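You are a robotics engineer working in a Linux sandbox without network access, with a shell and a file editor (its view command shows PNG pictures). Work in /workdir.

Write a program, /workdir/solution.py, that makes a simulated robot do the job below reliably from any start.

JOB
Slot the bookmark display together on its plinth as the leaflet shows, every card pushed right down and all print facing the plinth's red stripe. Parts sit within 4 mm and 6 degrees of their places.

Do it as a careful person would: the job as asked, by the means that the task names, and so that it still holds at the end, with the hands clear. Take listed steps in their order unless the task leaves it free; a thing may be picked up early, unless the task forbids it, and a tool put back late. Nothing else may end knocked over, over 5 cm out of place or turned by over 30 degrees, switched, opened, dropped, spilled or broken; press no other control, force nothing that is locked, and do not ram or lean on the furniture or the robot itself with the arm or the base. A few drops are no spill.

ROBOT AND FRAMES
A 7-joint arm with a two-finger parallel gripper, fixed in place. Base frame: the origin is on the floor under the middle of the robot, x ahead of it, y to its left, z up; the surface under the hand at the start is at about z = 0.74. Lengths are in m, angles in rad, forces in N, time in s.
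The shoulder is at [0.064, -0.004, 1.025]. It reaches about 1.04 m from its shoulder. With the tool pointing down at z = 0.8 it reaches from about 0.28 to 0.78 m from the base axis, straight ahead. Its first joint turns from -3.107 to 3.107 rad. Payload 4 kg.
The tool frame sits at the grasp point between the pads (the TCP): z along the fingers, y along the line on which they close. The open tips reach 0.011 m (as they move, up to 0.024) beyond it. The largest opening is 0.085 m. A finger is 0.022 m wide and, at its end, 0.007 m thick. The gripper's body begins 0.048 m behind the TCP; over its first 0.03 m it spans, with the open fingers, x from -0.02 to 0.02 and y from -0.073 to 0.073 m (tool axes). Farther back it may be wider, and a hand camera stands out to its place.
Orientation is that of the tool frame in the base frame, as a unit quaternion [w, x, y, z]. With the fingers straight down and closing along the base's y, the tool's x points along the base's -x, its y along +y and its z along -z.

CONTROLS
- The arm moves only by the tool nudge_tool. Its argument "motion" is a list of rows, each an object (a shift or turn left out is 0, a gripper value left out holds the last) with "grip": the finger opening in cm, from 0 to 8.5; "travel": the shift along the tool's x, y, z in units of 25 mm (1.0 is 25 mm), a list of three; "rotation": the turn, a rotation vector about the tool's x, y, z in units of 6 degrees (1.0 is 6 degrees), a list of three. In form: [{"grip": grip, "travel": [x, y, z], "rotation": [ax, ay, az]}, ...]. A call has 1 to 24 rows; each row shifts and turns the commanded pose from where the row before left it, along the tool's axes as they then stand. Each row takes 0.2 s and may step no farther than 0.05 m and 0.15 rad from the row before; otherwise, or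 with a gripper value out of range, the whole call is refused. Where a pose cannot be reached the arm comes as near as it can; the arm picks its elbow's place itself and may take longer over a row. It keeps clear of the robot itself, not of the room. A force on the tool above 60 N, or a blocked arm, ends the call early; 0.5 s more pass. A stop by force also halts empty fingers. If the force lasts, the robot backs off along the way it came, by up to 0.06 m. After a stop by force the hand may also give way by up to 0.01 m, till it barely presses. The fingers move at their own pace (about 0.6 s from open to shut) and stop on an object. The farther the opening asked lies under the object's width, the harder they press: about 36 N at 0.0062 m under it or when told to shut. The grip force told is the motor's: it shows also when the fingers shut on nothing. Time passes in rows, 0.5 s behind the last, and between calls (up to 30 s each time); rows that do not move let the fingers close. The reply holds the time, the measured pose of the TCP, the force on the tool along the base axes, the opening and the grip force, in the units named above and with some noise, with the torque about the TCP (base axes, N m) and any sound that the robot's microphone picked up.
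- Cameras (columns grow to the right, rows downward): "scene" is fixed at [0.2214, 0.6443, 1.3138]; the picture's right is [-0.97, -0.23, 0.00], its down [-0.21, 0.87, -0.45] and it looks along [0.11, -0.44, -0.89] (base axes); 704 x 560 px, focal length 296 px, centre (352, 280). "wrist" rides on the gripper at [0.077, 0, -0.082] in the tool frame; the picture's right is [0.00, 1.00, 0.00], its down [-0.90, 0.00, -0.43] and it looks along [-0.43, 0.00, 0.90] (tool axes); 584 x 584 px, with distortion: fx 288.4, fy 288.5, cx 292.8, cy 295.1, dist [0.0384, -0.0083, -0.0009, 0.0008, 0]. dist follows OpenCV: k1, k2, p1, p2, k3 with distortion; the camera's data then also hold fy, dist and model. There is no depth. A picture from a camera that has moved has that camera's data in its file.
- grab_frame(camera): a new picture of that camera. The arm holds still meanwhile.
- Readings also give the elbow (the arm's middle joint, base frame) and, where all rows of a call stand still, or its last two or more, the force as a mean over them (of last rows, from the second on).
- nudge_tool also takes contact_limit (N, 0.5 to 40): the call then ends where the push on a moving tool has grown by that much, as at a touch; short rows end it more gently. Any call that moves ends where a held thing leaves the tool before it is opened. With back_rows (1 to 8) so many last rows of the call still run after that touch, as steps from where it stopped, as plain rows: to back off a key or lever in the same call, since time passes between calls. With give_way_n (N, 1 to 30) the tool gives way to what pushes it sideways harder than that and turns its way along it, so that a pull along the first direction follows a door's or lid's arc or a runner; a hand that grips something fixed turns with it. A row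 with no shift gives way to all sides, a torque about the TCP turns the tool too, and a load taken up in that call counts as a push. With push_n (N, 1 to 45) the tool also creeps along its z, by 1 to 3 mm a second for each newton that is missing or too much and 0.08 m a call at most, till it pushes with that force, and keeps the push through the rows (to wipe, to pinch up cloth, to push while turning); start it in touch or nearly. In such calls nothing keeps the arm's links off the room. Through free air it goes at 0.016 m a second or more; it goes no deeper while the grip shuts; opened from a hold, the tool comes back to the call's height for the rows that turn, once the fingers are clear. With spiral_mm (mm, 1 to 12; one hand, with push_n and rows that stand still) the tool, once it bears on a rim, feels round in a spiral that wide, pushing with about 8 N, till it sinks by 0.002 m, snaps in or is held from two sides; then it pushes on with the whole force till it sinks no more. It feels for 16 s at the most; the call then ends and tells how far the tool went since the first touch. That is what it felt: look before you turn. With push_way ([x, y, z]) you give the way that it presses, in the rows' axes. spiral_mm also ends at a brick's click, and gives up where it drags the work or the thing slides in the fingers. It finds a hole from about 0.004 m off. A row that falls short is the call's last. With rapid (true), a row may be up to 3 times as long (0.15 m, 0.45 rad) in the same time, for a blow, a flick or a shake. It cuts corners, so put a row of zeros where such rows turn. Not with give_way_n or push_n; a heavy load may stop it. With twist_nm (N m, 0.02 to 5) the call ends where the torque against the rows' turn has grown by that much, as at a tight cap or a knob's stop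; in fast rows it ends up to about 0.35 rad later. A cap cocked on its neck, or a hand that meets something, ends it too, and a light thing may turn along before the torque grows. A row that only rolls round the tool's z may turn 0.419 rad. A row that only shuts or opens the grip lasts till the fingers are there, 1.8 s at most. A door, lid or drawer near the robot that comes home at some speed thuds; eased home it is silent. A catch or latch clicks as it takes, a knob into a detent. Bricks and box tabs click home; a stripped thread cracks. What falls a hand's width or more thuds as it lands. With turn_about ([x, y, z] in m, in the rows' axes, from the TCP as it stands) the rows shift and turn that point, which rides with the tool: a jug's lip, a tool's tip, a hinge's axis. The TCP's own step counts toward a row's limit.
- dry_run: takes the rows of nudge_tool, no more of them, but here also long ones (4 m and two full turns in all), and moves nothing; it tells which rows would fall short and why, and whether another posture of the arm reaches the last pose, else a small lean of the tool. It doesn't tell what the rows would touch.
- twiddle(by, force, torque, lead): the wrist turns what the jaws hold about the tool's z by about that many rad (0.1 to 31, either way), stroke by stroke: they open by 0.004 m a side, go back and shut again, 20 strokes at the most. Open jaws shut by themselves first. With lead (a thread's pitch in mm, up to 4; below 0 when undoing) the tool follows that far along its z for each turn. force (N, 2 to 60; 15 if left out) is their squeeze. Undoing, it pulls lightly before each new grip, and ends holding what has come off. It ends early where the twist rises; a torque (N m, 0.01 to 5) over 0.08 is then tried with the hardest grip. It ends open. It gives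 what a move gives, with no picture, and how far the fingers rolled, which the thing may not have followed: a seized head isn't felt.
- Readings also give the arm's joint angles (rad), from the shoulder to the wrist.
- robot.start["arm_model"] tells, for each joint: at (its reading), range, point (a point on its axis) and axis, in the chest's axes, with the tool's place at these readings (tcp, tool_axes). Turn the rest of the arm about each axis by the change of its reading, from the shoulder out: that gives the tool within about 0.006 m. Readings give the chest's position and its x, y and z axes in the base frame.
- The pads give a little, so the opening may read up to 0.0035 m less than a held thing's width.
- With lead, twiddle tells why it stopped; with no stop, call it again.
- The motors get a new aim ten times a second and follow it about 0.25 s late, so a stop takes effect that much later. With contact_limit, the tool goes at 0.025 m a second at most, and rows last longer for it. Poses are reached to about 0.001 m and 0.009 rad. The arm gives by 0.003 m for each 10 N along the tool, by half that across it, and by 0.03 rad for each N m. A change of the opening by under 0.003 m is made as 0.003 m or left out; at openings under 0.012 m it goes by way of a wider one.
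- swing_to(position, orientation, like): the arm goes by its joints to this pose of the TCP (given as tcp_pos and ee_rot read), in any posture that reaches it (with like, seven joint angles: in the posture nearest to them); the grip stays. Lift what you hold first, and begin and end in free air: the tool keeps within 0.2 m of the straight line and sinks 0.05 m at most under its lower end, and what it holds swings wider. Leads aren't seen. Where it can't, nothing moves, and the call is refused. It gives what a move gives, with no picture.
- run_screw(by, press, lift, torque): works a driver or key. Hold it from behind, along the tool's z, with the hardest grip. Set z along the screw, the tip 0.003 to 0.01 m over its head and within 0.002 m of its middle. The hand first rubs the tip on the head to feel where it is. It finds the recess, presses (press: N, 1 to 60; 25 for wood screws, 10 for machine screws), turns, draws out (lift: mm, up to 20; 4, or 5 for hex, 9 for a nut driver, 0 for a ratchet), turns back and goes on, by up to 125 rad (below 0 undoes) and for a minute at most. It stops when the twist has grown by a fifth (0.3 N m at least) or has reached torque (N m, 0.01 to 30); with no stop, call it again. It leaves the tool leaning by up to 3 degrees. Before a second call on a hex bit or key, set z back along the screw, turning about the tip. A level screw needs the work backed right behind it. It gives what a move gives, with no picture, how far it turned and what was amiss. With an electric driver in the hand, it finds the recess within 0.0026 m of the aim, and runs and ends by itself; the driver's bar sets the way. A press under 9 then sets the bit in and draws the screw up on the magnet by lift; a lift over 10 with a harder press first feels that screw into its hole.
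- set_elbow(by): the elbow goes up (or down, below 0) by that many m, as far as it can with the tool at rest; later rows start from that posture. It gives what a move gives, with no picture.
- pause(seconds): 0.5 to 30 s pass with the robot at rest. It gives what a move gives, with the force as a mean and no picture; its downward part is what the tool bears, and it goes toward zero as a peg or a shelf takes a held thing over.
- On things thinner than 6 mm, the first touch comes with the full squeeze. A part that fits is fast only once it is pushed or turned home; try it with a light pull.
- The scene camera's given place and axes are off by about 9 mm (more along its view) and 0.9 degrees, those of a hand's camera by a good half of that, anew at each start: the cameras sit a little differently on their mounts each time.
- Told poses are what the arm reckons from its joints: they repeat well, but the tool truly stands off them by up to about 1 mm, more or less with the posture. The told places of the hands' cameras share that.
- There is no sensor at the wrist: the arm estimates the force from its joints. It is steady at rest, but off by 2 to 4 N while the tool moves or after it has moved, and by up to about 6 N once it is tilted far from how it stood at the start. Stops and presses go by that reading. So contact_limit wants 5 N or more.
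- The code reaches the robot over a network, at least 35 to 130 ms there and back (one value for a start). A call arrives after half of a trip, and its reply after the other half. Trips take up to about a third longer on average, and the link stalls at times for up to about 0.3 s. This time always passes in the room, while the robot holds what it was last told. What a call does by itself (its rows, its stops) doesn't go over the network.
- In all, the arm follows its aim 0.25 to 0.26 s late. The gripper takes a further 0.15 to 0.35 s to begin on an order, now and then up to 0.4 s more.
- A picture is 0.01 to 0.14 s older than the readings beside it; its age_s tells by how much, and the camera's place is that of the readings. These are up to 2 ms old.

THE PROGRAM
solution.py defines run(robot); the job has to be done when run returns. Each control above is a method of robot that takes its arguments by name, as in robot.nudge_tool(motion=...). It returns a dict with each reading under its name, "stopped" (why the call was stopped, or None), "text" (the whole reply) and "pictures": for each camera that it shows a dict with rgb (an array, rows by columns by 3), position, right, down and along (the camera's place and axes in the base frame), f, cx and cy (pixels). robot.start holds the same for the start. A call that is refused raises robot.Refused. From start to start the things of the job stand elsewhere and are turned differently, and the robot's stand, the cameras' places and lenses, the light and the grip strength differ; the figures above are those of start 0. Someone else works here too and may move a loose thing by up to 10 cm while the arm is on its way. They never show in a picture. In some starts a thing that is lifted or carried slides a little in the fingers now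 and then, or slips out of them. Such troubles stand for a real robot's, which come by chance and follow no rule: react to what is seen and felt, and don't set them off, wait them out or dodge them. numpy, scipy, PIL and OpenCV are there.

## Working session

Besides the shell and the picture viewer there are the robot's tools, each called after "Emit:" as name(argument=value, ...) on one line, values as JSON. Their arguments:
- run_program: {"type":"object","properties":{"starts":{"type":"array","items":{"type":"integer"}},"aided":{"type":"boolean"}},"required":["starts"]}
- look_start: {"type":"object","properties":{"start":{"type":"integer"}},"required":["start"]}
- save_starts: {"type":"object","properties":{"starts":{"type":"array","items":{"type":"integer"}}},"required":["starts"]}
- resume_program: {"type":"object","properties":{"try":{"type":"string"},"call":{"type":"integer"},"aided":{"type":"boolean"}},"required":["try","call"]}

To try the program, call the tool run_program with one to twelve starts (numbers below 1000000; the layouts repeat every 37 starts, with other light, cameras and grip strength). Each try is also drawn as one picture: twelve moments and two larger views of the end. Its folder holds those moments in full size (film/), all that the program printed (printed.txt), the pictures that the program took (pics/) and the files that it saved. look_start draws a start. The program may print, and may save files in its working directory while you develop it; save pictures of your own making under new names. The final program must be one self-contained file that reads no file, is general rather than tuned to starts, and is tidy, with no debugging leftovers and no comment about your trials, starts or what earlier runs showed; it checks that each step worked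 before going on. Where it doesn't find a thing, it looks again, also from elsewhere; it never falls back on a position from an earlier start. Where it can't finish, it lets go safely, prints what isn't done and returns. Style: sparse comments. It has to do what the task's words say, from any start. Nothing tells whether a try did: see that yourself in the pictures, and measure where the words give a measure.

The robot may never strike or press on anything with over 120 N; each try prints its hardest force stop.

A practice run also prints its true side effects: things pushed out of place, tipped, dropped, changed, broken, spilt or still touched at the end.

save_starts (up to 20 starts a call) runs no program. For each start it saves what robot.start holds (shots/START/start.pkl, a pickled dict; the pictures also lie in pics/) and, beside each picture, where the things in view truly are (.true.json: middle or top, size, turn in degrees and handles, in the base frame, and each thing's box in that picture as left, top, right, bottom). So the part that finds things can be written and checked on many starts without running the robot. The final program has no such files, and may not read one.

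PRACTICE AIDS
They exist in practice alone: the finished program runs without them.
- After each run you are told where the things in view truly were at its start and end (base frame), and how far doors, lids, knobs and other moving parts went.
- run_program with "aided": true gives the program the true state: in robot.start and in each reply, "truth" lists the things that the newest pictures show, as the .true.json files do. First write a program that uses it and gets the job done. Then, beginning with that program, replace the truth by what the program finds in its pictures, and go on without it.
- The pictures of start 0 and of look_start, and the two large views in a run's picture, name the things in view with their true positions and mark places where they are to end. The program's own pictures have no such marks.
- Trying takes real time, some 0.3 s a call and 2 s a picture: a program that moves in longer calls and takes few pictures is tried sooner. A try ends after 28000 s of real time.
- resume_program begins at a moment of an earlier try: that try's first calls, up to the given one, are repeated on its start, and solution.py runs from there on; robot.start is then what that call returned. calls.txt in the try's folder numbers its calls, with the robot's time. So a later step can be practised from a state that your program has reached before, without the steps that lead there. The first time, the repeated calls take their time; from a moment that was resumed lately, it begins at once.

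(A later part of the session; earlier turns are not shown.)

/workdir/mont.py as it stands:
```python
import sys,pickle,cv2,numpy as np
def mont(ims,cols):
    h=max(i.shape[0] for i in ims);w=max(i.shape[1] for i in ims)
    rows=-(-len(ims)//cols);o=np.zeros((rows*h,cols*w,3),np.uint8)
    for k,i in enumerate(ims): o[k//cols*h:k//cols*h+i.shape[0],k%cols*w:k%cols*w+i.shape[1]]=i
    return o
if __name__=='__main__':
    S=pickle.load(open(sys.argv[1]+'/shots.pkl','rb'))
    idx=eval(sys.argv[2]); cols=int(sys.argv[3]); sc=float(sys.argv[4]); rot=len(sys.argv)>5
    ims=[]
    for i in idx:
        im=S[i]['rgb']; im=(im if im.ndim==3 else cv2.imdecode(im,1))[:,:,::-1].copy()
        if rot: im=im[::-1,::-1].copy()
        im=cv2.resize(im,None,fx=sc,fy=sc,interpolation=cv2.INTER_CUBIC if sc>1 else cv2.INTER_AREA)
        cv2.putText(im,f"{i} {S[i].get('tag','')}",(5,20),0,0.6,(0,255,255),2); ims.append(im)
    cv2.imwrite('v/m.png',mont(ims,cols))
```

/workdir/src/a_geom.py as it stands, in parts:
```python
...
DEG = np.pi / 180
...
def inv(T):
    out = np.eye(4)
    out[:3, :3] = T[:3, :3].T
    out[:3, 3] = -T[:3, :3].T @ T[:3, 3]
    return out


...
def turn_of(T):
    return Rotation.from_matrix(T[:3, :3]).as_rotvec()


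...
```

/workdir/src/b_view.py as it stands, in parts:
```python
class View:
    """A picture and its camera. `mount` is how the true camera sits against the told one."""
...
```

Emit:
run_program(starts=[0,1,2,4,5,6,7,8,9,10,11,12], aided=true)

```text
start 0: the program ran to its end; ended at 268 s after 165 calls; force stops 0; side effects: none; picture: runs/018_start0/film.png
truly, at the start (base frame, m): display plinth middle [0.407, 0.468, 0.746], turned 134.0 degrees; yellow tier card middle [0.576, 0.238, 0.781], turned -26.0 degrees; orange tier card middle [0.597, 0.282, 0.793], turned -26.0 degrees; red tier card middle [0.618, 0.325, 0.804], turned -26.0 degrees; header card middle [0.639, 0.368, 0.818], turned -26.0 degrees; side card middle [0.334, 0.633, 0.809], turned -13.0 degrees; side card middle [0.226, 0.658, 0.809], turned -13.0 degrees; divider card middle [0.278, 0.635, 0.813], turned -13.0 degrees; grooved card holder middle [0.608, 0.303, 0.753], turned -26.0 degrees; grooved card holder middle [0.28, 0.645, 0.753], turned 77.0 degrees; bookmark display leaflet middle [0.572, 0.691, 0.873], turned -41.0 degrees
truly, at the end (base frame, m): display plinth middle [0.407, 0.469, 0.746], turned 134.0 degrees; yellow tier card middle [0.442, 0.502, 0.787], turned 134.0 degrees; orange tier card middle [0.414, 0.475, 0.799], turned 134.0 degrees; red tier card middle [0.387, 0.449, 0.81], turned 134.0 degrees; header card middle [0.372, 0.435, 0.88], turned 134.0 degrees; side card middle [0.364, 0.513, 0.804], turned 134.0 degrees; side card middle [0.451, 0.425, 0.804], turned 134.0 degrees; divider card middle [0.415, 0.476, 0.819], turned 135.0 degrees
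mount [-1.97 -0.19 -4.67 -0.57 -0.59  0.37] plinth [407.52 468.36 751.15   0.     0.   134.52] 1.0
side lean 0.0 32.2 [ 0.1  0.1 -0.2  0.1] t 44.1 in [-0.9  0.1  0.1] 10.0
side lean 0.0 32.0 [-0.  -0.2 -0.6 -0. ] t 75.8   SLIDE high [ 0.43 -0.41 -5.1 ] tilt 1 t 85.9
  SLIDE hover [ 0.04 -0.05 -0.31] tilt 1 t 87.3
in [-0.2 -0.5 -0. ] 12.4
yellow lean 0.0 31.9 [-0.1 -0.2 -0.5 -0. ] t 111.7 in [ 0.2 -0.1  0.1] 8.7
orange lean 0.0 31.9 [0.2 0.1 0.1 0.2] t 143.2 in [-0.1  0.5  0.1] 10.1
red lean 0.0 32.3 [-0.1 -0.5 -0.1  0. ] t 175.0 in [ 0.9  0.4 -0. ] 11.3
divider lean 0.0 31.4 [-0.2  0.1  0.4  0.2] t 204.3   SLIDE high [ 1.37  0.01 -3.09] tilt 1 t 214.2
  SLIDE hover [-0.64 -0.67  0.65] tilt 1 t 215.1
in [-1.3 -0.7  0.5] 11.3
  SLIDE in [-0.85 -0.11 -0.01] tilt 1 t 221.5
header lean 0.0 32.3 [-0.3  0.4 -0.4  0.1] t 242.8 in [ 0.7 -0.2 -0.5] 8.9
35 47 58 128 52 52 67

start 1: the program ran to its end; ended at 223 s after 153 calls; force stops 0; side effects: none; picture: runs/018_start1/film.png
truly, at the start (base frame, m): display plinth middle [0.34, 0.463, 0.746], turned -25.0 degrees; yellow tier card middle [0.431, 0.254, 0.781], turned -50.0 degrees; orange tier card middle [0.467, 0.285, 0.793], turned -50.0 degrees; red tier card middle [0.504, 0.316, 0.804], turned -50.0 degrees; header card middle [0.54, 0.347, 0.818], turned -50.0 degrees; side card middle [0.173, 0.546, 0.809], turned -48.0 degrees; side card middle [0.099, 0.627, 0.809], turned -48.0 degrees; divider card middle [0.128, 0.58, 0.813], turned -48.0 degrees; grooved card holder middle [0.486, 0.301, 0.753], turned -50.0 degrees; bookmark display leaflet middle [0.532, 0.61, 0.873], turned -54.0 degrees; grooved card holder middle [0.136, 0.587, 0.753], turned 42.0 degrees
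truly, at the end (base frame, m): display plinth middle [0.338, 0.463, 0.746], turned -25.0 degrees; yellow tier card middle [0.318, 0.42, 0.787], turned -25.0 degrees; orange tier card middle [0.334, 0.455, 0.799], turned -25.0 degrees; red tier card middle [0.351, 0.49, 0.81], turned -25.0 degrees; header card middle [0.359, 0.508, 0.88], turned -25.0 degrees; side card middle [0.394, 0.437, 0.804], turned -25.0 degrees; side card middle [0.282, 0.49, 0.804], turned -25.0 degrees; divider card middle [0.334, 0.454, 0.819], turned -25.0 degrees; grooved card holder middle [0.486, 0.301, 0.753], turned -50.0 degrees
mount [ 1.35  3.69 -4.62  0.08  0.18 -0.07] plinth [339.52 462.93 751.46   0.     0.   -25.04] 1.0
side lean 0.0 17.4 [ 0.   0.1 -0.3  0. ] t 47.7   SLIDE high [ -0.29  -0.59 -27.86] tilt 0 t 52.8
in [ 0.  -0.1 -0.2] 11.0
side lean 0.0 17.2 [-0.3 -0.4 -0.1 -0.1] t 71.7 in [ 0.5  0.1 -0.5] 9.2
yellow lean 0.0 16.9 [0.5 0.2 0.4 0.2] t 96.4   SLIDE high [  1.86   0.2  -28.22] tilt 3 t 101.1
  SLIDE hover [ 0.19  0.13 -0.34] tilt 3 t 102.3
in [ 1.1  0.9 -0.7] 7.8
orange lean 0.0 16.7 [ 0.4  0.4 -0.3  0.1] t 120.8   SLIDE high [ 0.75  0.15 -5.62] tilt 5 t 125.7
  SLIDE hover [ 0.25  0.32 -0.69] tilt 5 t 126.9
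in [ 1.4  1.  -1.1] 8.3
  SLIDE in [-1.82 -0.52  1.45] tilt 0 t 132.0
red lean 0.0 17.5 [-0.2 -0.2 -0.1  0. ] t 146.2   SLIDE high [ 0.97  0.28 -2.42] tilt 2 t 151.1
  SLIDE hover [0.08 0.05 0.1 ] tilt 2 t 152.1
in [0.2 1.1 0.1] 9.9
divider lean 0.0 17.4 [-0.2 -0.3  0.5  0. ] t 171.9 in [1.1 0.1 0.1] 12.6
header lean 0.0 17.2 [0.1 0.1 0.2 0. ] t 200.4 in [0.2 2.  5.2] 15.9
  SLIDE in [ 0.39 -0.26 -5.69] tilt 0 t 210.2
35 47 58 128 52 52 67

start 2: the program ran to its end; ended at 189 s after 116 calls; force stops 0; side effects: none; picture: runs/018_start2/film.png
truly, at the start (base frame, m): display plinth middle [0.381, 0.47, 0.746], turned 102.0 degrees; yellow tier card middle [0.461, 0.172, 0.781], turned -47.0 degrees; orange tier card middle [0.496, 0.205, 0.793], turned -47.0 degrees; red tier card middle [0.531, 0.238, 0.804], turned -47.0 degrees; header card middle [0.566, 0.27, 0.818], turned -47.0 degrees; side card middle [0.222, 0.537, 0.809], turned -35.0 degrees; side card middle [0.133, 0.6, 0.809], turned -35.0 degrees; divider card middle [0.172, 0.56, 0.813], turned -35.0 degrees; grooved card holder middle [0.178, 0.568, 0.753], turned 55.0 degrees
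truly, at the end (base frame, m): display plinth middle [0.38, 0.47, 0.746], turned 102.0 degrees; yellow tier card middle [0.427, 0.48, 0.787], turned 101.0 degrees; orange tier card middle [0.389, 0.472, 0.799], turned 102.0 degrees; red tier card middle [0.532, 0.236, 0.804], turned -47.0 degrees; header card middle [0.566, 0.271, 0.818], turned -47.0 degrees; side card middle [0.368, 0.531, 0.804], turned 102.0 degrees; side card middle [0.392, 0.41, 0.804], turned 102.0 degrees; divider card middle [0.171, 0.56, 0.813], turned -35.0 degrees; grooved card holder middle [0.513, 0.221, 0.753], turned -47.0 degrees
mount [ 4.24 -4.42  2.45  0.06 -0.36  0.18] plinth [380.25 470.36 750.98   0.     0.   101.49] 0.96
side lean 0.0 32.1 [-0.5  0.  -0.3  0.2] t 43.1   SLIDE high [  0.21   0.2  -22.38] tilt 0 t 52.6
in [-0.4 -0.8  0.1] 12.2
  SLIDE in [-0.09 -0.16 -0.56] tilt 1 t 55.8
side lean 0.0 31.7 [-0.3  0.1 -0.5  0.1] t 75.3     nudge_tool 4 {'contact_limit': 15} t 89.8 tcp [0.3807, 0.4067, 0.8201] F [0.7, -1.0, 3.9] o 0.0038 32.2 q [ 0.66  0.78 -0.41  1.55  0.37  0.89  2.15] STOP stopped in row 4: the force on the tool changed by as much as was asked; the commanded pose now lies on the row's line, as far along as the tool got
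in [ 0.3 -0.3 -0.4] 3.9
yellow lean 0.0 31.6 [-0.3 -0.1  0.4 -0.1] t 111.0   SLIDE high [-0.8  -0.82 -3.13] tilt 2 t 119.2
  SLIDE hover [-0.14 -0.27  0.04] tilt 2 t 120.3
in [-0.7 -0.8 -1. ] 8.4
orange lean 0.0 31.6 [ 0.2  0.3  0.  -0. ] t 142.9 in [ 0.6 -0.3  0. ] 9.9
red lean 0.0 31.7 [0.1 0.4 0.  0.1] t 174.9     nudge_tool 24 {} t 177.3 tcp [0.5411, 0.2268, 0.9498] F [-0.2, 0.5, 0.5] o 0.0 28.9 q [ 0.69  0.62  0.43  1.35 -0.26  1.23 -1.05] STOP stopped in row 3: the held thing left the tool; the commanded pose is now the measured one
DROP red t 177.3 [0.5411, 0.2268, 0.9498]
[([0.532, 0.236, 0.804], -47.0, 0, [0.746, 0.861])]

start 4: the program ran to its end; ended at 256 s after 161 calls; force stops 0; side effects: none; picture: runs/018_start4/film.png
truly, at the start (base frame, m): display plinth middle [0.406, 0.48, 0.746], turned -149.0 degrees; yellow tier card middle [0.524, 0.257, 0.781], turned -20.0 degrees; orange tier card middle [0.54, 0.302, 0.793], turned -20.0 degrees; red tier card middle [0.557, 0.347, 0.804], turned -20.0 degrees; header card middle [0.574, 0.392, 0.818], turned -20.0 degrees; side card middle [0.231, 0.559, 0.809], turned -57.0 degrees; side card middle [0.171, 0.651, 0.809], turned -57.0 degrees; divider card middle [0.193, 0.6, 0.813], turned -57.0 degrees; grooved card holder middle [0.201, 0.605, 0.753], turned 33.0 degrees
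truly, at the end (base frame, m): display plinth middle [0.405, 0.479, 0.746], turned -149.0 degrees; yellow tier card middle [0.38, 0.52, 0.787], turned -149.0 degrees; orange tier card middle [0.401, 0.487, 0.799], turned -149.0 degrees; red tier card middle [0.42, 0.454, 0.81], turned -149.0 degrees; header card middle [0.431, 0.437, 0.88], turned -149.0 degrees; side card middle [0.352, 0.447, 0.804], turned -149.0 degrees; side card middle [0.458, 0.511, 0.804], turned -149.0 degrees; divider card middle [0.4, 0.488, 0.819], turned -148.0 degrees; grooved card holder middle [0.548, 0.322, 0.753], turned -20.0 degrees
mount [-3.31 -4.08  2.98  0.18  0.14  0.29] plinth [ 405.37  479.56  751.52   -0.     -0.   -148.67] 0.97
side lean 0.0 31.0 [-0.2  0.3 -0.2 -0. ] t 43.4   SLIDE high [ 0.29  0.1  -2.84] tilt 0 t 49.4
  SLIDE hover [ 1.01 -0.1  -3.58] tilt 1 t 50.3
in [-0.4  0.5  2.9] 13.8
  SLIDE in [-0.6   0.2  -3.43] tilt 0 t 52.5
side lean 0.0 30.5 [ 0.   0.   0.4 -0.3] t 68.1   SLIDE high [  0.8   -0.03 -11.33] tilt 1 t 73.3
  SLIDE hover [ 0.07  0.05 -0.33] tilt 1 t 74.9
    nudge_tool 4 {'contact_limit': 15} t 77.3 tcp [0.4644, 0.5021, 0.8309] F [0.8, 1.7, 2.6] o 0.004 30.8 q [ 1.03  1.    0.35  0.96 -0.31  1.23 -1.75] STOP stopped in row 4: the force on the tool changed by as much as was asked; the commanded pose now lies on the row's line, as far along as the tool got
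in [ 0.2 -0.2  0. ] 2.6
yellow lean 0.0 31.0 [-0.3 -0.   0.   0.1] t 99.6   SLIDE high [-0.08  0.05 -5.59] tilt 3 t 109.2
  SLIDE hover [-0.14 -0.23  0.87] tilt 4 t 110.3
in [-0.5  0.2 -0.9] 5.4
orange lean 0.0 30.8 [ 0.1 -0.2  0.3  0.1] t 133.4   SLIDE high [-0.39  0.68 -5.23] tilt 3 t 142.8
  SLIDE hover [0.74 0.42 0.22] tilt 3 t 143.8
in [-0.3  0.2 -0.7] 7.2
red lean 0.0 30.5 [-0.5 -0.3  0.1  0.1] t 167.4 in [-1.2 -0.5  0.1] 9.1
divider lean 0.0 31.1 [-0.2 -0.3 -0.1  0. ] t 196.2 in [-0.5  0.7 -0.3] 10.7
header lean 0.0 30.6 [-0.3  0.2  0.1 -0.3] t 231.7 in [-0.9  0.5 -0.5] 7.0
35 47 58 128 52 52 67

start 5: the program ran to its end; ended at 219 s after 134 calls; force stops 0; side effects: cd divider is still touched; picture: runs/018_start5/film.png
truly, at the start (base frame, m): display plinth middle [0.461, 0.4, 0.746], turned -154.0 degrees; yellow tier card middle [0.613, 0.186, 0.781], turned -15.0 degrees; orange tier card middle [0.625, 0.232, 0.793], turned -15.0 degrees; red tier card middle [0.637, 0.279, 0.804], turned -15.0 degrees; header card middle [0.65, 0.325, 0.818], turned -15.0 degrees; side card middle [0.319, 0.482, 0.809], turned -68.0 degrees; side card middle [0.278, 0.584, 0.809], turned -68.0 degrees; divider card middle [0.289, 0.529, 0.813], turned -68.0 degrees; grooved card holder middle [0.631, 0.256, 0.753], turned -15.0 degrees; grooved card holder middle [0.298, 0.533, 0.753], turned 22.0 degrees; bookmark display leaflet middle [0.678, 0.592, 0.873], turned -55.0 degrees
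truly, at the end (base frame, m): display plinth middle [0.462, 0.399, 0.746], turned -154.0 degrees; yellow tier card middle [0.44, 0.441, 0.787], turned -154.0 degrees; orange tier card middle [0.458, 0.407, 0.799], turned -154.0 degrees; red tier card middle [0.475, 0.372, 0.81], turned -154.0 degrees; header card middle [0.65, 0.325, 0.818], turned -15.0 degrees; side card middle [0.406, 0.371, 0.804], turned -154.0 degrees; side card middle [0.517, 0.426, 0.804], turned -154.0 degrees; divider card middle [0.458, 0.407, 0.888], turned -154.0 degrees; grooved card holder middle [0.631, 0.256, 0.753], turned -15.0 degrees; grooved card holder middle [0.298, 0.533, 0.753], turned 22.0 degrees; bookmark display leaflet middle [0.678, 0.592, 0.873], turned -55.0 degrees
mount [-3.03  2.91  4.91 -0.25 -0.04  0.04] plinth [ 461.23  399.59  751.48   -0.     -0.   -154.08] 1.0
side lean 0.0 21.7 [-0.5  0.  -0.7  0.1] t 48.6   SLIDE high [-0.94  0.16 -8.33] tilt 1 t 54.7
  SLIDE hover [0.57 0.24 0.52] tilt 1 t 55.6
in [ 0.3  0.5 -0.2] 13.4
side lean 0.0 22.2 [-0.  -0.2  0.1 -0.1] t 72.7   SLIDE high [-0.24 -0.07 -3.87] tilt 0 t 77.8
in [-0.4  0.4 -0.4] 8.7
yellow lean 0.0 21.4 [-0.5  0.   0.2  0. ] t 106.0 in [-0.4 -0.1  0.2] 9.2
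orange lean 0.0 22.5 [-0.2 -0.5 -0.1 -0.1] t 141.8 in [-0.7 -0.4  0.1] 7.5
red lean 0.0 21.5 [ 0.1 -0.   0.4 -0.1] t 177.8   SLIDE high [-0.62  0.1  -3.84] tilt 2 t 187.3
  SLIDE hover [-0.55 -0.54  0.42] tilt 2 t 188.3
in [-1.1  0.3 -0.3] 10.8
divider lean 0.0 22.1 [ 0.   0.1  0.3 -0.1] t 208.2   SLIDE high [ 0.85 -0.53 -4.26] tilt 3 t 213.8
  SLIDE hover [-0.31 -0.45  0.33] tilt 3 t 214.7
    nudge_tool 21 {'contact_limit': 15} t 219.1 tcp [0.466, 0.3913, 0.9391] F [-2.3, -1.2, 0.8] o 0.004 22.1 q [ 1.01  0.71  0.47  1.23 -0.3   1.27 -1.67] STOP stopped in row 12: the force on the tool changed by as much as was asked; the commanded pose now lies on the row's line, as far along as the tool got
in [ 0.4  1.1 69.1] 0.8
  SLIDE in [ 0.5  -0.19 -0.16] tilt 4 t 219.1
STUCK

start 6: the program ran to its end; ended at 160 s after 94 calls; force stops 0; side effects: cd middle is still touched; picture: runs/018_start6/film.png
truly, at the start (base frame, m): display plinth middle [0.386, 0.363, 0.746], turned -178.0 degrees; yellow tier card middle [0.492, 0.091, 0.781], turned -38.0 degrees; orange tier card middle [0.522, 0.129, 0.793], turned -38.0 degrees; red tier card middle [0.551, 0.166, 0.804], turned -38.0 degrees; header card middle [0.581, 0.204, 0.818], turned -38.0 degrees; side card middle [0.256, 0.489, 0.809], turned -23.0 degrees; side card middle [0.155, 0.533, 0.809], turned -23.0 degrees; divider card middle [0.202, 0.502, 0.813], turned -23.0 degrees; grooved card holder middle [0.206, 0.511, 0.753], turned 67.0 degrees
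truly, at the end (base frame, m): display plinth middle [0.384, 0.362, 0.746], turned -178.0 degrees; yellow tier card middle [0.382, 0.411, 0.787], turned -178.0 degrees; orange tier card middle [0.386, 0.372, 0.838], turned -178.0 degrees; red tier card middle [0.552, 0.167, 0.804], turned -38.0 degrees; header card middle [0.581, 0.204, 0.818], turned -38.0 degrees; side card middle [0.322, 0.36, 0.804], turned -178.0 degrees; side card middle [0.446, 0.365, 0.804], turned -178.0 degrees; divider card middle [0.202, 0.502, 0.813], turned -23.0 degrees; grooved card holder middle [0.206, 0.511, 0.753], turned 67.0 degrees; bookmark display leaflet middle [0.62, 0.544, 0.873], turned -66.0 degrees; grooved card holder middle [0.537, 0.148, 0.753], turned -38.0 degrees
mount [-0.72 -0.9   8.82  0.46  0.11 -0.38] plinth [ 386.15  362.21  752.44   -0.     -0.   -178.08] 0.94
side lean 0.0 29.9 [-0.8 -0.2 -0.6  0.1] t 42.1     nudge_tool 4 {'contact_limit': 15} t 54.6 tcp [0.3241, 0.3493, 0.8204] F [-1.0, -1.9, 0.1] o 0.004 29.7 q [ 1.24  0.63  0.48  1.86 -0.41  0.75 -2.09] STOP stopped in row 4: the force on the tool changed by as much as was asked; the commanded pose now lies on the row's line, as far along as the tool got
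in [-0.3 -0.3 -0.2] 0.1
side lean 0.0 29.7 [-0.3 -0.3 -0.2 -0.3] t 71.4 in [-0.4  0.4 -0.1] 13.2
yellow lean 0.0 30.2 [ 0.2  0.   0.1 -0.1] t 108.8   SLIDE high [ 0.31 -0.49 -4.65] tilt 4 t 119.0
  SLIDE hover [-0.88 -0.04 -4.67] tilt 7 t 120.1
in [-1.1 -0.1 -1.1] 10.3
  SLIDE in [1.4  0.53 3.62] tilt 2 t 124.2
orange lean 0.0 30.0 [ 0.7 -0.1  0.1 -0. ] t 144.3   SLIDE high [-0.71 -0.1  -6.68] tilt 5 t 154.4
  SLIDE hover [-1.53  0.25 -4.13] tilt 7 t 155.4
    nudge_tool 15 {'contact_limit': 15} t 159.4 tcp [0.4031, 0.372, 0.8769] F [-0.8, 1.3, -0.3] o 0.004 29.6 q [ 0.71  0.64 -0.17  1.54  0.11  0.97 -0.87] STOP stopped in row 11: the force on the tool changed by as much as was asked; the commanded pose now lies on the row's line, as far along as the tool got
in [-5.8 -0.9 36.2] -0.3
  SLIDE in [ 3.05 -0.6   3.3 ] tilt 0 t 159.4
STUCK

start 7: the program ran to its end; ended at 226 s after 154 calls; force stops 0; side effects: none; picture: runs/018_start7/film.png
truly, at the start (base frame, m): display plinth middle [0.373, 0.488, 0.746], turned -13.0 degrees; yellow tier card middle [0.475, 0.285, 0.781], turned -70.0 degrees; orange tier card middle [0.52, 0.301, 0.793], turned -70.0 degrees; red tier card middle [0.566, 0.318, 0.804], turned -70.0 degrees; header card middle [0.611, 0.334, 0.818], turned -70.0 degrees; side card middle [0.222, 0.596, 0.809], turned -77.0 degrees; side card middle [0.198, 0.704, 0.809], turned -77.0 degrees; divider card middle [0.2, 0.648, 0.813], turned -77.0 degrees
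truly, at the end (base frame, m): display plinth middle [0.373, 0.488, 0.746], turned -14.0 degrees; yellow tier card middle [0.362, 0.442, 0.787], turned -14.0 degrees; orange tier card middle [0.371, 0.48, 0.799], turned -14.0 degrees; red tier card middle [0.38, 0.517, 0.81], turned -14.0 degrees; header card middle [0.384, 0.536, 0.88], turned -14.0 degrees; side card middle [0.433, 0.473, 0.804], turned -14.0 degrees; side card middle [0.312, 0.503, 0.804], turned -14.0 degrees; divider card middle [0.371, 0.479, 0.819], turned -14.0 degrees; grooved card holder middle [0.541, 0.309, 0.753], turned -70.0 degrees
mount [-2.65 -1.8  -1.   -0.51 -0.43 -0.27] plinth [372.85 488.99 752.17   0.     0.   -13.53] 1.0
side lean 0.0 36.4 [ 0.1 -0.2 -0.1  0.2] t 45.5 in [ 0.6  0.1 -0.4] 7.8
side lean 1.0 36.7 [-0.8  0.3 -2.6 -0.4] t 71.7 in [ 0.3 -0.4 -0.2] 10.0
yellow lean 0.0 36.8 [ 0.4  0.5 -0.4  0.2] t 99.4 in [0.9 0.9 0.1] 9.2
orange lean 0.0 36.7 [ 0.2 -0.1  0.1  0. ] t 123.8 in [0.1 0.4 0. ] 8.0
red lean 0.0 36.6 [ 0.3 -0.3  0.1 -0.3] t 148.4 in [ 0.  -0.   0.1] 8.9
divider lean 0.0 36.1 [0.2 0.  0.1 0.2] t 173.3 in [ 0.3 -0.3 -0.1] 12.3
header lean 0.0 37.0 [ 0.2 -0.3  0.  -0.1] t 204.6 in [-0.1  0.2 -0.4] 7.7
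35 47 58 128 52 52 67

start 8: the program ran to its end; ended at 113 s after 74 calls; force stops 0; side effects: none; picture: runs/018_start8/film.png
truly, at the start (base frame, m): display plinth middle [0.372, 0.45, 0.746], turned -134.0 degrees; yellow tier card middle [0.532, 0.213, 0.781], turned -29.0 degrees; orange tier card middle [0.555, 0.255, 0.793], turned -29.0 degrees; red tier card middle [0.578, 0.297, 0.804], turned -29.0 degrees; header card middle [0.601, 0.339, 0.818], turned -29.0 degrees; side card middle [0.265, 0.567, 0.809], turned -51.0 degrees; side card middle [0.195, 0.652, 0.809], turned -51.0 degrees; divider card middle [0.222, 0.603, 0.813], turned -51.0 degrees
truly, at the end (base frame, m): display plinth middle [0.373, 0.445, 0.746], turned -134.0 degrees; yellow tier card middle [0.529, 0.214, 0.781], turned -29.0 degrees; orange tier card middle [0.555, 0.255, 0.793], turned -29.0 degrees; red tier card middle [0.578, 0.297, 0.804], turned -29.0 degrees; header card middle [0.601, 0.339, 0.818], turned -29.0 degrees; side card middle [0.33, 0.4, 0.804], turned -134.0 degrees; side card middle [0.415, 0.49, 0.804], turned -134.0 degrees; divider card middle [0.222, 0.603, 0.813], turned -51.0 degrees; grooved card holder middle [0.566, 0.276, 0.753], turned -29.0 degrees
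mount [-2.24 -2.74  6.35 -1.35  0.38  0.16] plinth [ 374.64  448.4   754.11   -0.     -0.   -133.6 ] 0.88
side lean 0.0 17.0 [-0.   0.2 -0.1  0.3] t 42.5   SLIDE high [ -0.55  -1.06 -29.17] tilt 0 t 48.3
in [-0.5  1.   0.1] 10.2
side lean 0.0 17.3 [-0.3 -0.2  0.6 -0.2] t 64.9   SLIDE hover [ 0.96  0.03 -3.65] tilt 0 t 71.5
in [-1.3  0.2 -1. ] 9.7
yellow lean 0.0 17.3 [ 0.3 -0.  -0.2  0. ] t 98.0     nudge_tool 24 {} t 100.5 tcp [0.5185, 0.2205, 0.9591] F [0.8, -0.5, -0.5] o 0.0 16.5 q [ 0.07  0.63 -0.66  1.4   0.39  1.25  1.88] STOP stopped in row 5: the held thing left the tool; the commanded pose is now the measured one
DROP yellow t 100.5 [0.5185, 0.2205, 0.9591]
[([0.529, 0.214, 0.781], -29.0, 0, [0.746, 0.815])]

start 9: the program ran to its end; ended at 239 s after 158 calls; force stops 0; side effects: none; picture: runs/018_start9/film.png
truly, at the start (base frame, m): display plinth middle [0.312, 0.345, 0.746], turned 61.0 degrees; yellow tier card middle [0.475, 0.216, 0.781], turned -42.0 degrees; orange tier card middle [0.507, 0.252, 0.793], turned -42.0 degrees; red tier card middle [0.538, 0.287, 0.804], turned -42.0 degrees; header card middle [0.57, 0.323, 0.818], turned -42.0 degrees; side card middle [0.25, 0.563, 0.809], turned -18.0 degrees; side card middle [0.146, 0.598, 0.809], turned -18.0 degrees; divider card middle [0.195, 0.571, 0.813], turned -18.0 degrees; grooved card holder middle [0.523, 0.269, 0.753], turned -42.0 degrees; bookmark display leaflet middle [0.562, 0.561, 0.873], turned -49.0 degrees
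truly, at the end (base frame, m): display plinth middle [0.312, 0.345, 0.746], turned 60.0 degrees; yellow tier card middle [0.354, 0.322, 0.787], turned 60.0 degrees; orange tier card middle [0.32, 0.341, 0.799], turned 60.0 degrees; red tier card middle [0.287, 0.359, 0.81], turned 60.0 degrees; header card middle [0.268, 0.369, 0.88], turned 60.0 degrees; side card middle [0.342, 0.399, 0.804], turned 61.0 degrees; side card middle [0.281, 0.291, 0.804], turned 61.0 degrees; divider card middle [0.321, 0.34, 0.819], turned 61.0 degrees; grooved card holder middle [0.521, 0.268, 0.753], turned -42.0 degrees
mount [ 0.46  4.38 -2.66  0.37 -0.22 -0.34] plinth [311.78 345.36 752.35   0.     0.    60.71] 0.96
side lean 0.0 32.1 [-0.1 -0.3 -0.2  0.2] t 46.4 in [ 0.2 -0.8 -0. ] 11.4
side lean 0.0 33.2 [ 0.1 -0.3 -0.6 -0. ] t 74.4 in [-0.7 -0.9  0. ] 12.9
yellow lean 0.0 32.9 [-0.   0.5 -0.1  0.1] t 105.0 in [ 0.4 -0.8  0.1] 10.4
orange lean 0.0 33.2 [-0.1  0.4  0.1  0. ] t 132.0 in [0.4 0.4 0. ] 12.8
red lean 0.0 32.8 [-0.  -0.4 -0.5 -0. ] t 159.0   SLIDE high [ 1.27 -0.35 -4.3 ] tilt 3 t 164.8
  SLIDE hover [ 0.06 -0.06 -0.08] tilt 3 t 165.8
in [ 0.2 -0.1 -1. ] 11.2
  SLIDE in [-1.06 -1.02  1.37] tilt 0 t 171.6
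divider lean 0.0 33.4 [-0.1 -0.1  0.1  0.1] t 184.1 in [-0.1 -1.5 -0. ] 13.6
header lean 0.0 33.1 [-0.3  0.1  0.1  0.1] t 218.1 in [ 1.2  0.2 -0.6] 9.8
35 47 58 128 52 52 67

start 10: the program ran to its end; ended at 229 s after 156 calls; force stops 0; side effects: none; picture: runs/018_start10/film.png
truly, at the start (base frame, m): display plinth middle [0.441, 0.499, 0.746], turned 16.0 degrees; yellow tier card middle [0.486, 0.252, 0.781], turned -47.0 degrees; orange tier card middle [0.521, 0.284, 0.793], turned -47.0 degrees; red tier card middle [0.557, 0.317, 0.804], turned -47.0 degrees; header card middle [0.592, 0.349, 0.818], turned -47.0 degrees; side card middle [0.264, 0.562, 0.809], turned -59.0 degrees; side card middle [0.208, 0.656, 0.809], turned -59.0 degrees; divider card middle [0.227, 0.604, 0.813], turned -59.0 degrees; grooved card holder middle [0.236, 0.609, 0.753], turned 31.0 degrees
truly, at the end (base frame, m): display plinth middle [0.442, 0.5, 0.746], turned 16.0 degrees; yellow tier card middle [0.456, 0.453, 0.787], turned 16.0 degrees; orange tier card middle [0.445, 0.491, 0.799], turned 16.0 degrees; red tier card middle [0.434, 0.527, 0.81], turned 16.0 degrees; header card middle [0.428, 0.547, 0.88], turned 16.0 degrees; side card middle [0.502, 0.517, 0.804], turned 16.0 degrees; side card middle [0.383, 0.482, 0.804], turned 16.0 degrees; divider card middle [0.446, 0.49, 0.819], turned 16.0 degrees; grooved card holder middle [0.538, 0.3, 0.753], turned -47.0 degrees
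mount [ 3.21  0.79  3.8  -0.28  0.1  -0.25] plinth [441.05 499.32 750.79   0.     0.    15.95] 0.96
side lean 0.0 37.6 [ 0.1 -0.2 -0.9  0. ] t 44.1 in [ 0.2 -0.8 -0.3] 9.8
side lean 0.0 37.5 [-0.1 -0.1  0.3 -0.1] t 72.4 in [ 0.4 -0.2  0.1] 8.6
yellow lean 0.0 37.9 [-0.1  0.3 -0.4 -0.3] t 100.9 in [ 0.8 -0.3  0.1] 7.9
orange lean 0.0 38.0 [ 0.4 -0.3  0.  -0.2] t 125.6 in [ 0.6 -0.2  0.1] 8.6
red lean 0.0 37.9 [-0.1 -0.3  0.   0.1] t 150.3 in [0.6 0.1 0.2] 9.6
divider lean 0.0 37.4 [-0.1  0.  -0.3  0.1] t 174.7 in [ 0.5 -0.6 -0.1] 9.0
header lean 0.0 37.5 [-0.1  0.   0.1  0. ] t 207.2   SLIDE high [ 0.22 -0.02 -0.19] tilt 2 t 212.1
in [ 0.  -0.  -0.5] 7.7
35 47 58 128 52 52 67

start 11: the program ran to its end; ended at 57 s after 32 calls; force stops 0; side effects: cd side0 is still touched; picture: runs/018_start11/film.png
truly, at the start (base frame, m): display plinth middle [0.44, 0.423, 0.746], turned 63.0 degrees; yellow tier card middle [0.501, 0.203, 0.781], turned -53.0 degrees; orange tier card middle [0.539, 0.231, 0.793], turned -53.0 degrees; red tier card middle [0.578, 0.26, 0.804], turned -53.0 degrees; header card middle [0.616, 0.289, 0.818], turned -53.0 degrees; side card middle [0.29, 0.564, 0.809], turned -77.0 degrees; side card middle [0.265, 0.672, 0.809], turned -77.0 degrees; divider card middle [0.268, 0.616, 0.813], turned -77.0 degrees; grooved card holder middle [0.278, 0.618, 0.753], turned 13.0 degrees
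truly, at the end (base frame, m): display plinth middle [0.44, 0.424, 0.746], turned 63.0 degrees; yellow tier card middle [0.501, 0.203, 0.781], turned -53.0 degrees; orange tier card middle [0.539, 0.231, 0.793], turned -53.0 degrees; red tier card middle [0.578, 0.26, 0.804], turned -53.0 degrees; header card middle [0.616, 0.289, 0.818], turned -53.0 degrees; side card middle [0.468, 0.479, 0.814], turned 63.0 degrees; side card middle [0.265, 0.671, 0.809], turned -77.0 degrees; divider card middle [0.268, 0.615, 0.813], turned -77.0 degrees; bookmark display leaflet middle [0.615, 0.651, 0.873], turned -46.0 degrees; grooved card holder middle [0.278, 0.617, 0.753], turned 13.0 degrees; grooved card holder middle [0.559, 0.246, 0.753], turned -53.0 degrees
mount [-0.46  1.25 11.6   0.14 -0.11  0.24] plinth [440.47 423.29 752.17   0.     0.    63.47] 0.96
side lean 0.0 25.3 [-0.1 -0.  -0.4  0.2] t 44.3     nudge_tool 4 {'contact_limit': 15} t 57.2 tcp [0.4577, 0.4846, 0.83] F [0.5, -1.6, -0.1] o 0.004 24.6 q [ 0.75  0.97 -0.3   1.04  0.27  1.16  1.64] STOP stopped in row 4: the force on the tool changed by as much as was asked; the commanded pose now lies on the row's line, as far along as the tool got
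in [-0.5  0.4  9.6] -0.1
STUCK

start 12: the program ran to its end; ended at 255 s after 163 calls; force stops 0; side effects: none; picture: runs/018_start12/film.png
truly, at the start (base frame, m): display plinth middle [0.411, 0.418, 0.746], turned -148.0 degrees; yellow tier card middle [0.576, 0.221, 0.781], turned -24.0 degrees; orange tier card middle [0.596, 0.265, 0.793], turned -24.0 degrees; red tier card middle [0.616, 0.309, 0.804], turned -24.0 degrees; header card middle [0.636, 0.352, 0.818], turned -24.0 degrees; side card middle [0.279, 0.501, 0.809], turned -57.0 degrees; side card middle [0.219, 0.593, 0.809], turned -57.0 degrees; divider card middle [0.241, 0.542, 0.813], turned -57.0 degrees; grooved card holder middle [0.606, 0.287, 0.753], turned -24.0 degrees
truly, at the end (base frame, m): display plinth middle [0.411, 0.418, 0.746], turned -148.0 degrees; yellow tier card middle [0.385, 0.459, 0.787], turned -147.0 degrees; orange tier card middle [0.406, 0.426, 0.799], turned -147.0 degrees; red tier card middle [0.427, 0.394, 0.81], turned -147.0 degrees; header card middle [0.438, 0.377, 0.88], turned -148.0 degrees; side card middle [0.359, 0.385, 0.804], turned -148.0 degrees; side card middle [0.464, 0.452, 0.804], turned -148.0 degrees; divider card middle [0.406, 0.427, 0.819], turned -147.0 degrees; grooved card holder middle [0.605, 0.285, 0.753], turned -24.0 degrees
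mount [ 0.46  0.35 -1.83  0.18  0.21 -0.04] plinth [ 411.27  418.53  751.2    -0.     -0.   -147.81] 0.99
side lean 0.0 30.7 [ 0.1  0.  -0.4  0. ] t 47.6 in [ 0.4  0.5 -0.2] 12.8
side lean 0.0 31.2 [-0.3 -0.2  0.2 -0.2] t 70.3 in [-0.1  0.5 -0.1] 8.5
yellow lean 0.0 30.7 [0.  0.1 0.2 0. ] t 102.5 in [-0.5 -0.6  0. ] 10.4
orange lean 0.0 30.9 [ 0.4 -0.1  0.2  0. ] t 135.7 in [-0.8 -0.1  0. ] 12.3
red lean 0.0 30.7 [ 0.2  0.   0.2 -0.1] t 168.6 in [-0.9 -0.5  0.2] 11.6
divider lean 0.0 30.7 [ 0.1 -0.   0.3  0.2] t 196.6 in [-0.1  0.6 -0. ] 12.4
header lean 0.0 31.0 [-0.1  0.4  0.2 -0.2] t 231.1 in [-1.1 -0.8 -0.6] 9.7
35 47 58 128 52 52 67
```

```bash
cd /workdir && cat > dev/off.py << 'EOF'
import sys,glob,pickle,time,cv2,numpy as np
sys.path.insert(0,'/workdir')
from mont import mont
for f in sorted(glob.glob('/workdir/src/*.py')): exec(compile(open(f).read(),f,'exec'))
np.set_printoptions(precision=2, suppress=True, linewidth=200)
def p6(T): return np.r_[T[:3, 3] * 1000, turn_of(T) / DEG]
def shots(run): return pickle.load(open(f'/workdir/runs/{run}/shots.pkl','rb'))
def view(s,mount=None):
    rgb=s['rgb'] if s['rgb'].ndim==3 else cv2.imdecode(s['rgb'],1)
    T=s['told']
    v=View(dict(rgb=rgb,f=s['focal'][0],fy=s['focal'][1],cx=s['centre'][0],cy=s['centre'][1],dist=s['dist'],position=T[:3,3],right=T[:3,0],down=T[:3,1],along=T[:3,2]),None if s['tool'] is None else inv(T)@s['tool'],s['opening'])
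    v.mount=s['mount'] if mount is None else mount
    return v
def things(s):
    T={}
    for t in s['truth'] or []: T.setdefault(t['name'].split()[0],[]).append(t)
    return T
def tagged(S,tag): return [s for s in S if s['tag'].startswith(tag)]
def bgr(v): return np.ascontiguousarray(v.rgb[:,:,::-1].astype(np.uint8))
def label(im,t): cv2.putText(im,str(t),(5,20),0,0.6,(0,255,255),2); return im
def dots(im,uv,col=(255,0,255),sc=1,r=1):
    for p in uv: cv2.circle(im,(int(((p[0]+.5)*sc-.5)*16),int(((p[1]+.5)*sc-.5)*16)),r*12,col,-1,cv2.LINE_AA,4)
    return im
def show(ims,cols,sc=1,name='m'):
    o=mont(ims,cols); cv2.imwrite(f'/workdir/v/{name}.png',cv2.resize(o,None,fx=sc,fy=sc,interpolation=cv2.INTER_AREA) if sc!=1 else o)
RUNS=[r.split('/')[-1] for r in sorted(glob.glob('/workdir/runs/018_*'),key=lambda r:int(r.split('start')[1]))]
EOF
cat > /tmp/a.py << 'EOF'
exec(open('/workdir/dev/off.py').read())
show([label(bgr(view(tagged(shots(r),'overview')[1])),r) for r in RUNS],4,0.7)
ims=[]
for r in ['018_start0','018_start4','018_start7']:
    S=shots(r); L=tagged(S,'look')
    ims+=[label(bgr(view(L[i])),L[i]['tag']) for i in (0,2,5,6)]
show(ims,4,0.7,'n')
EOF
python3 /tmp/a.py
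```

```text
(no output)
```

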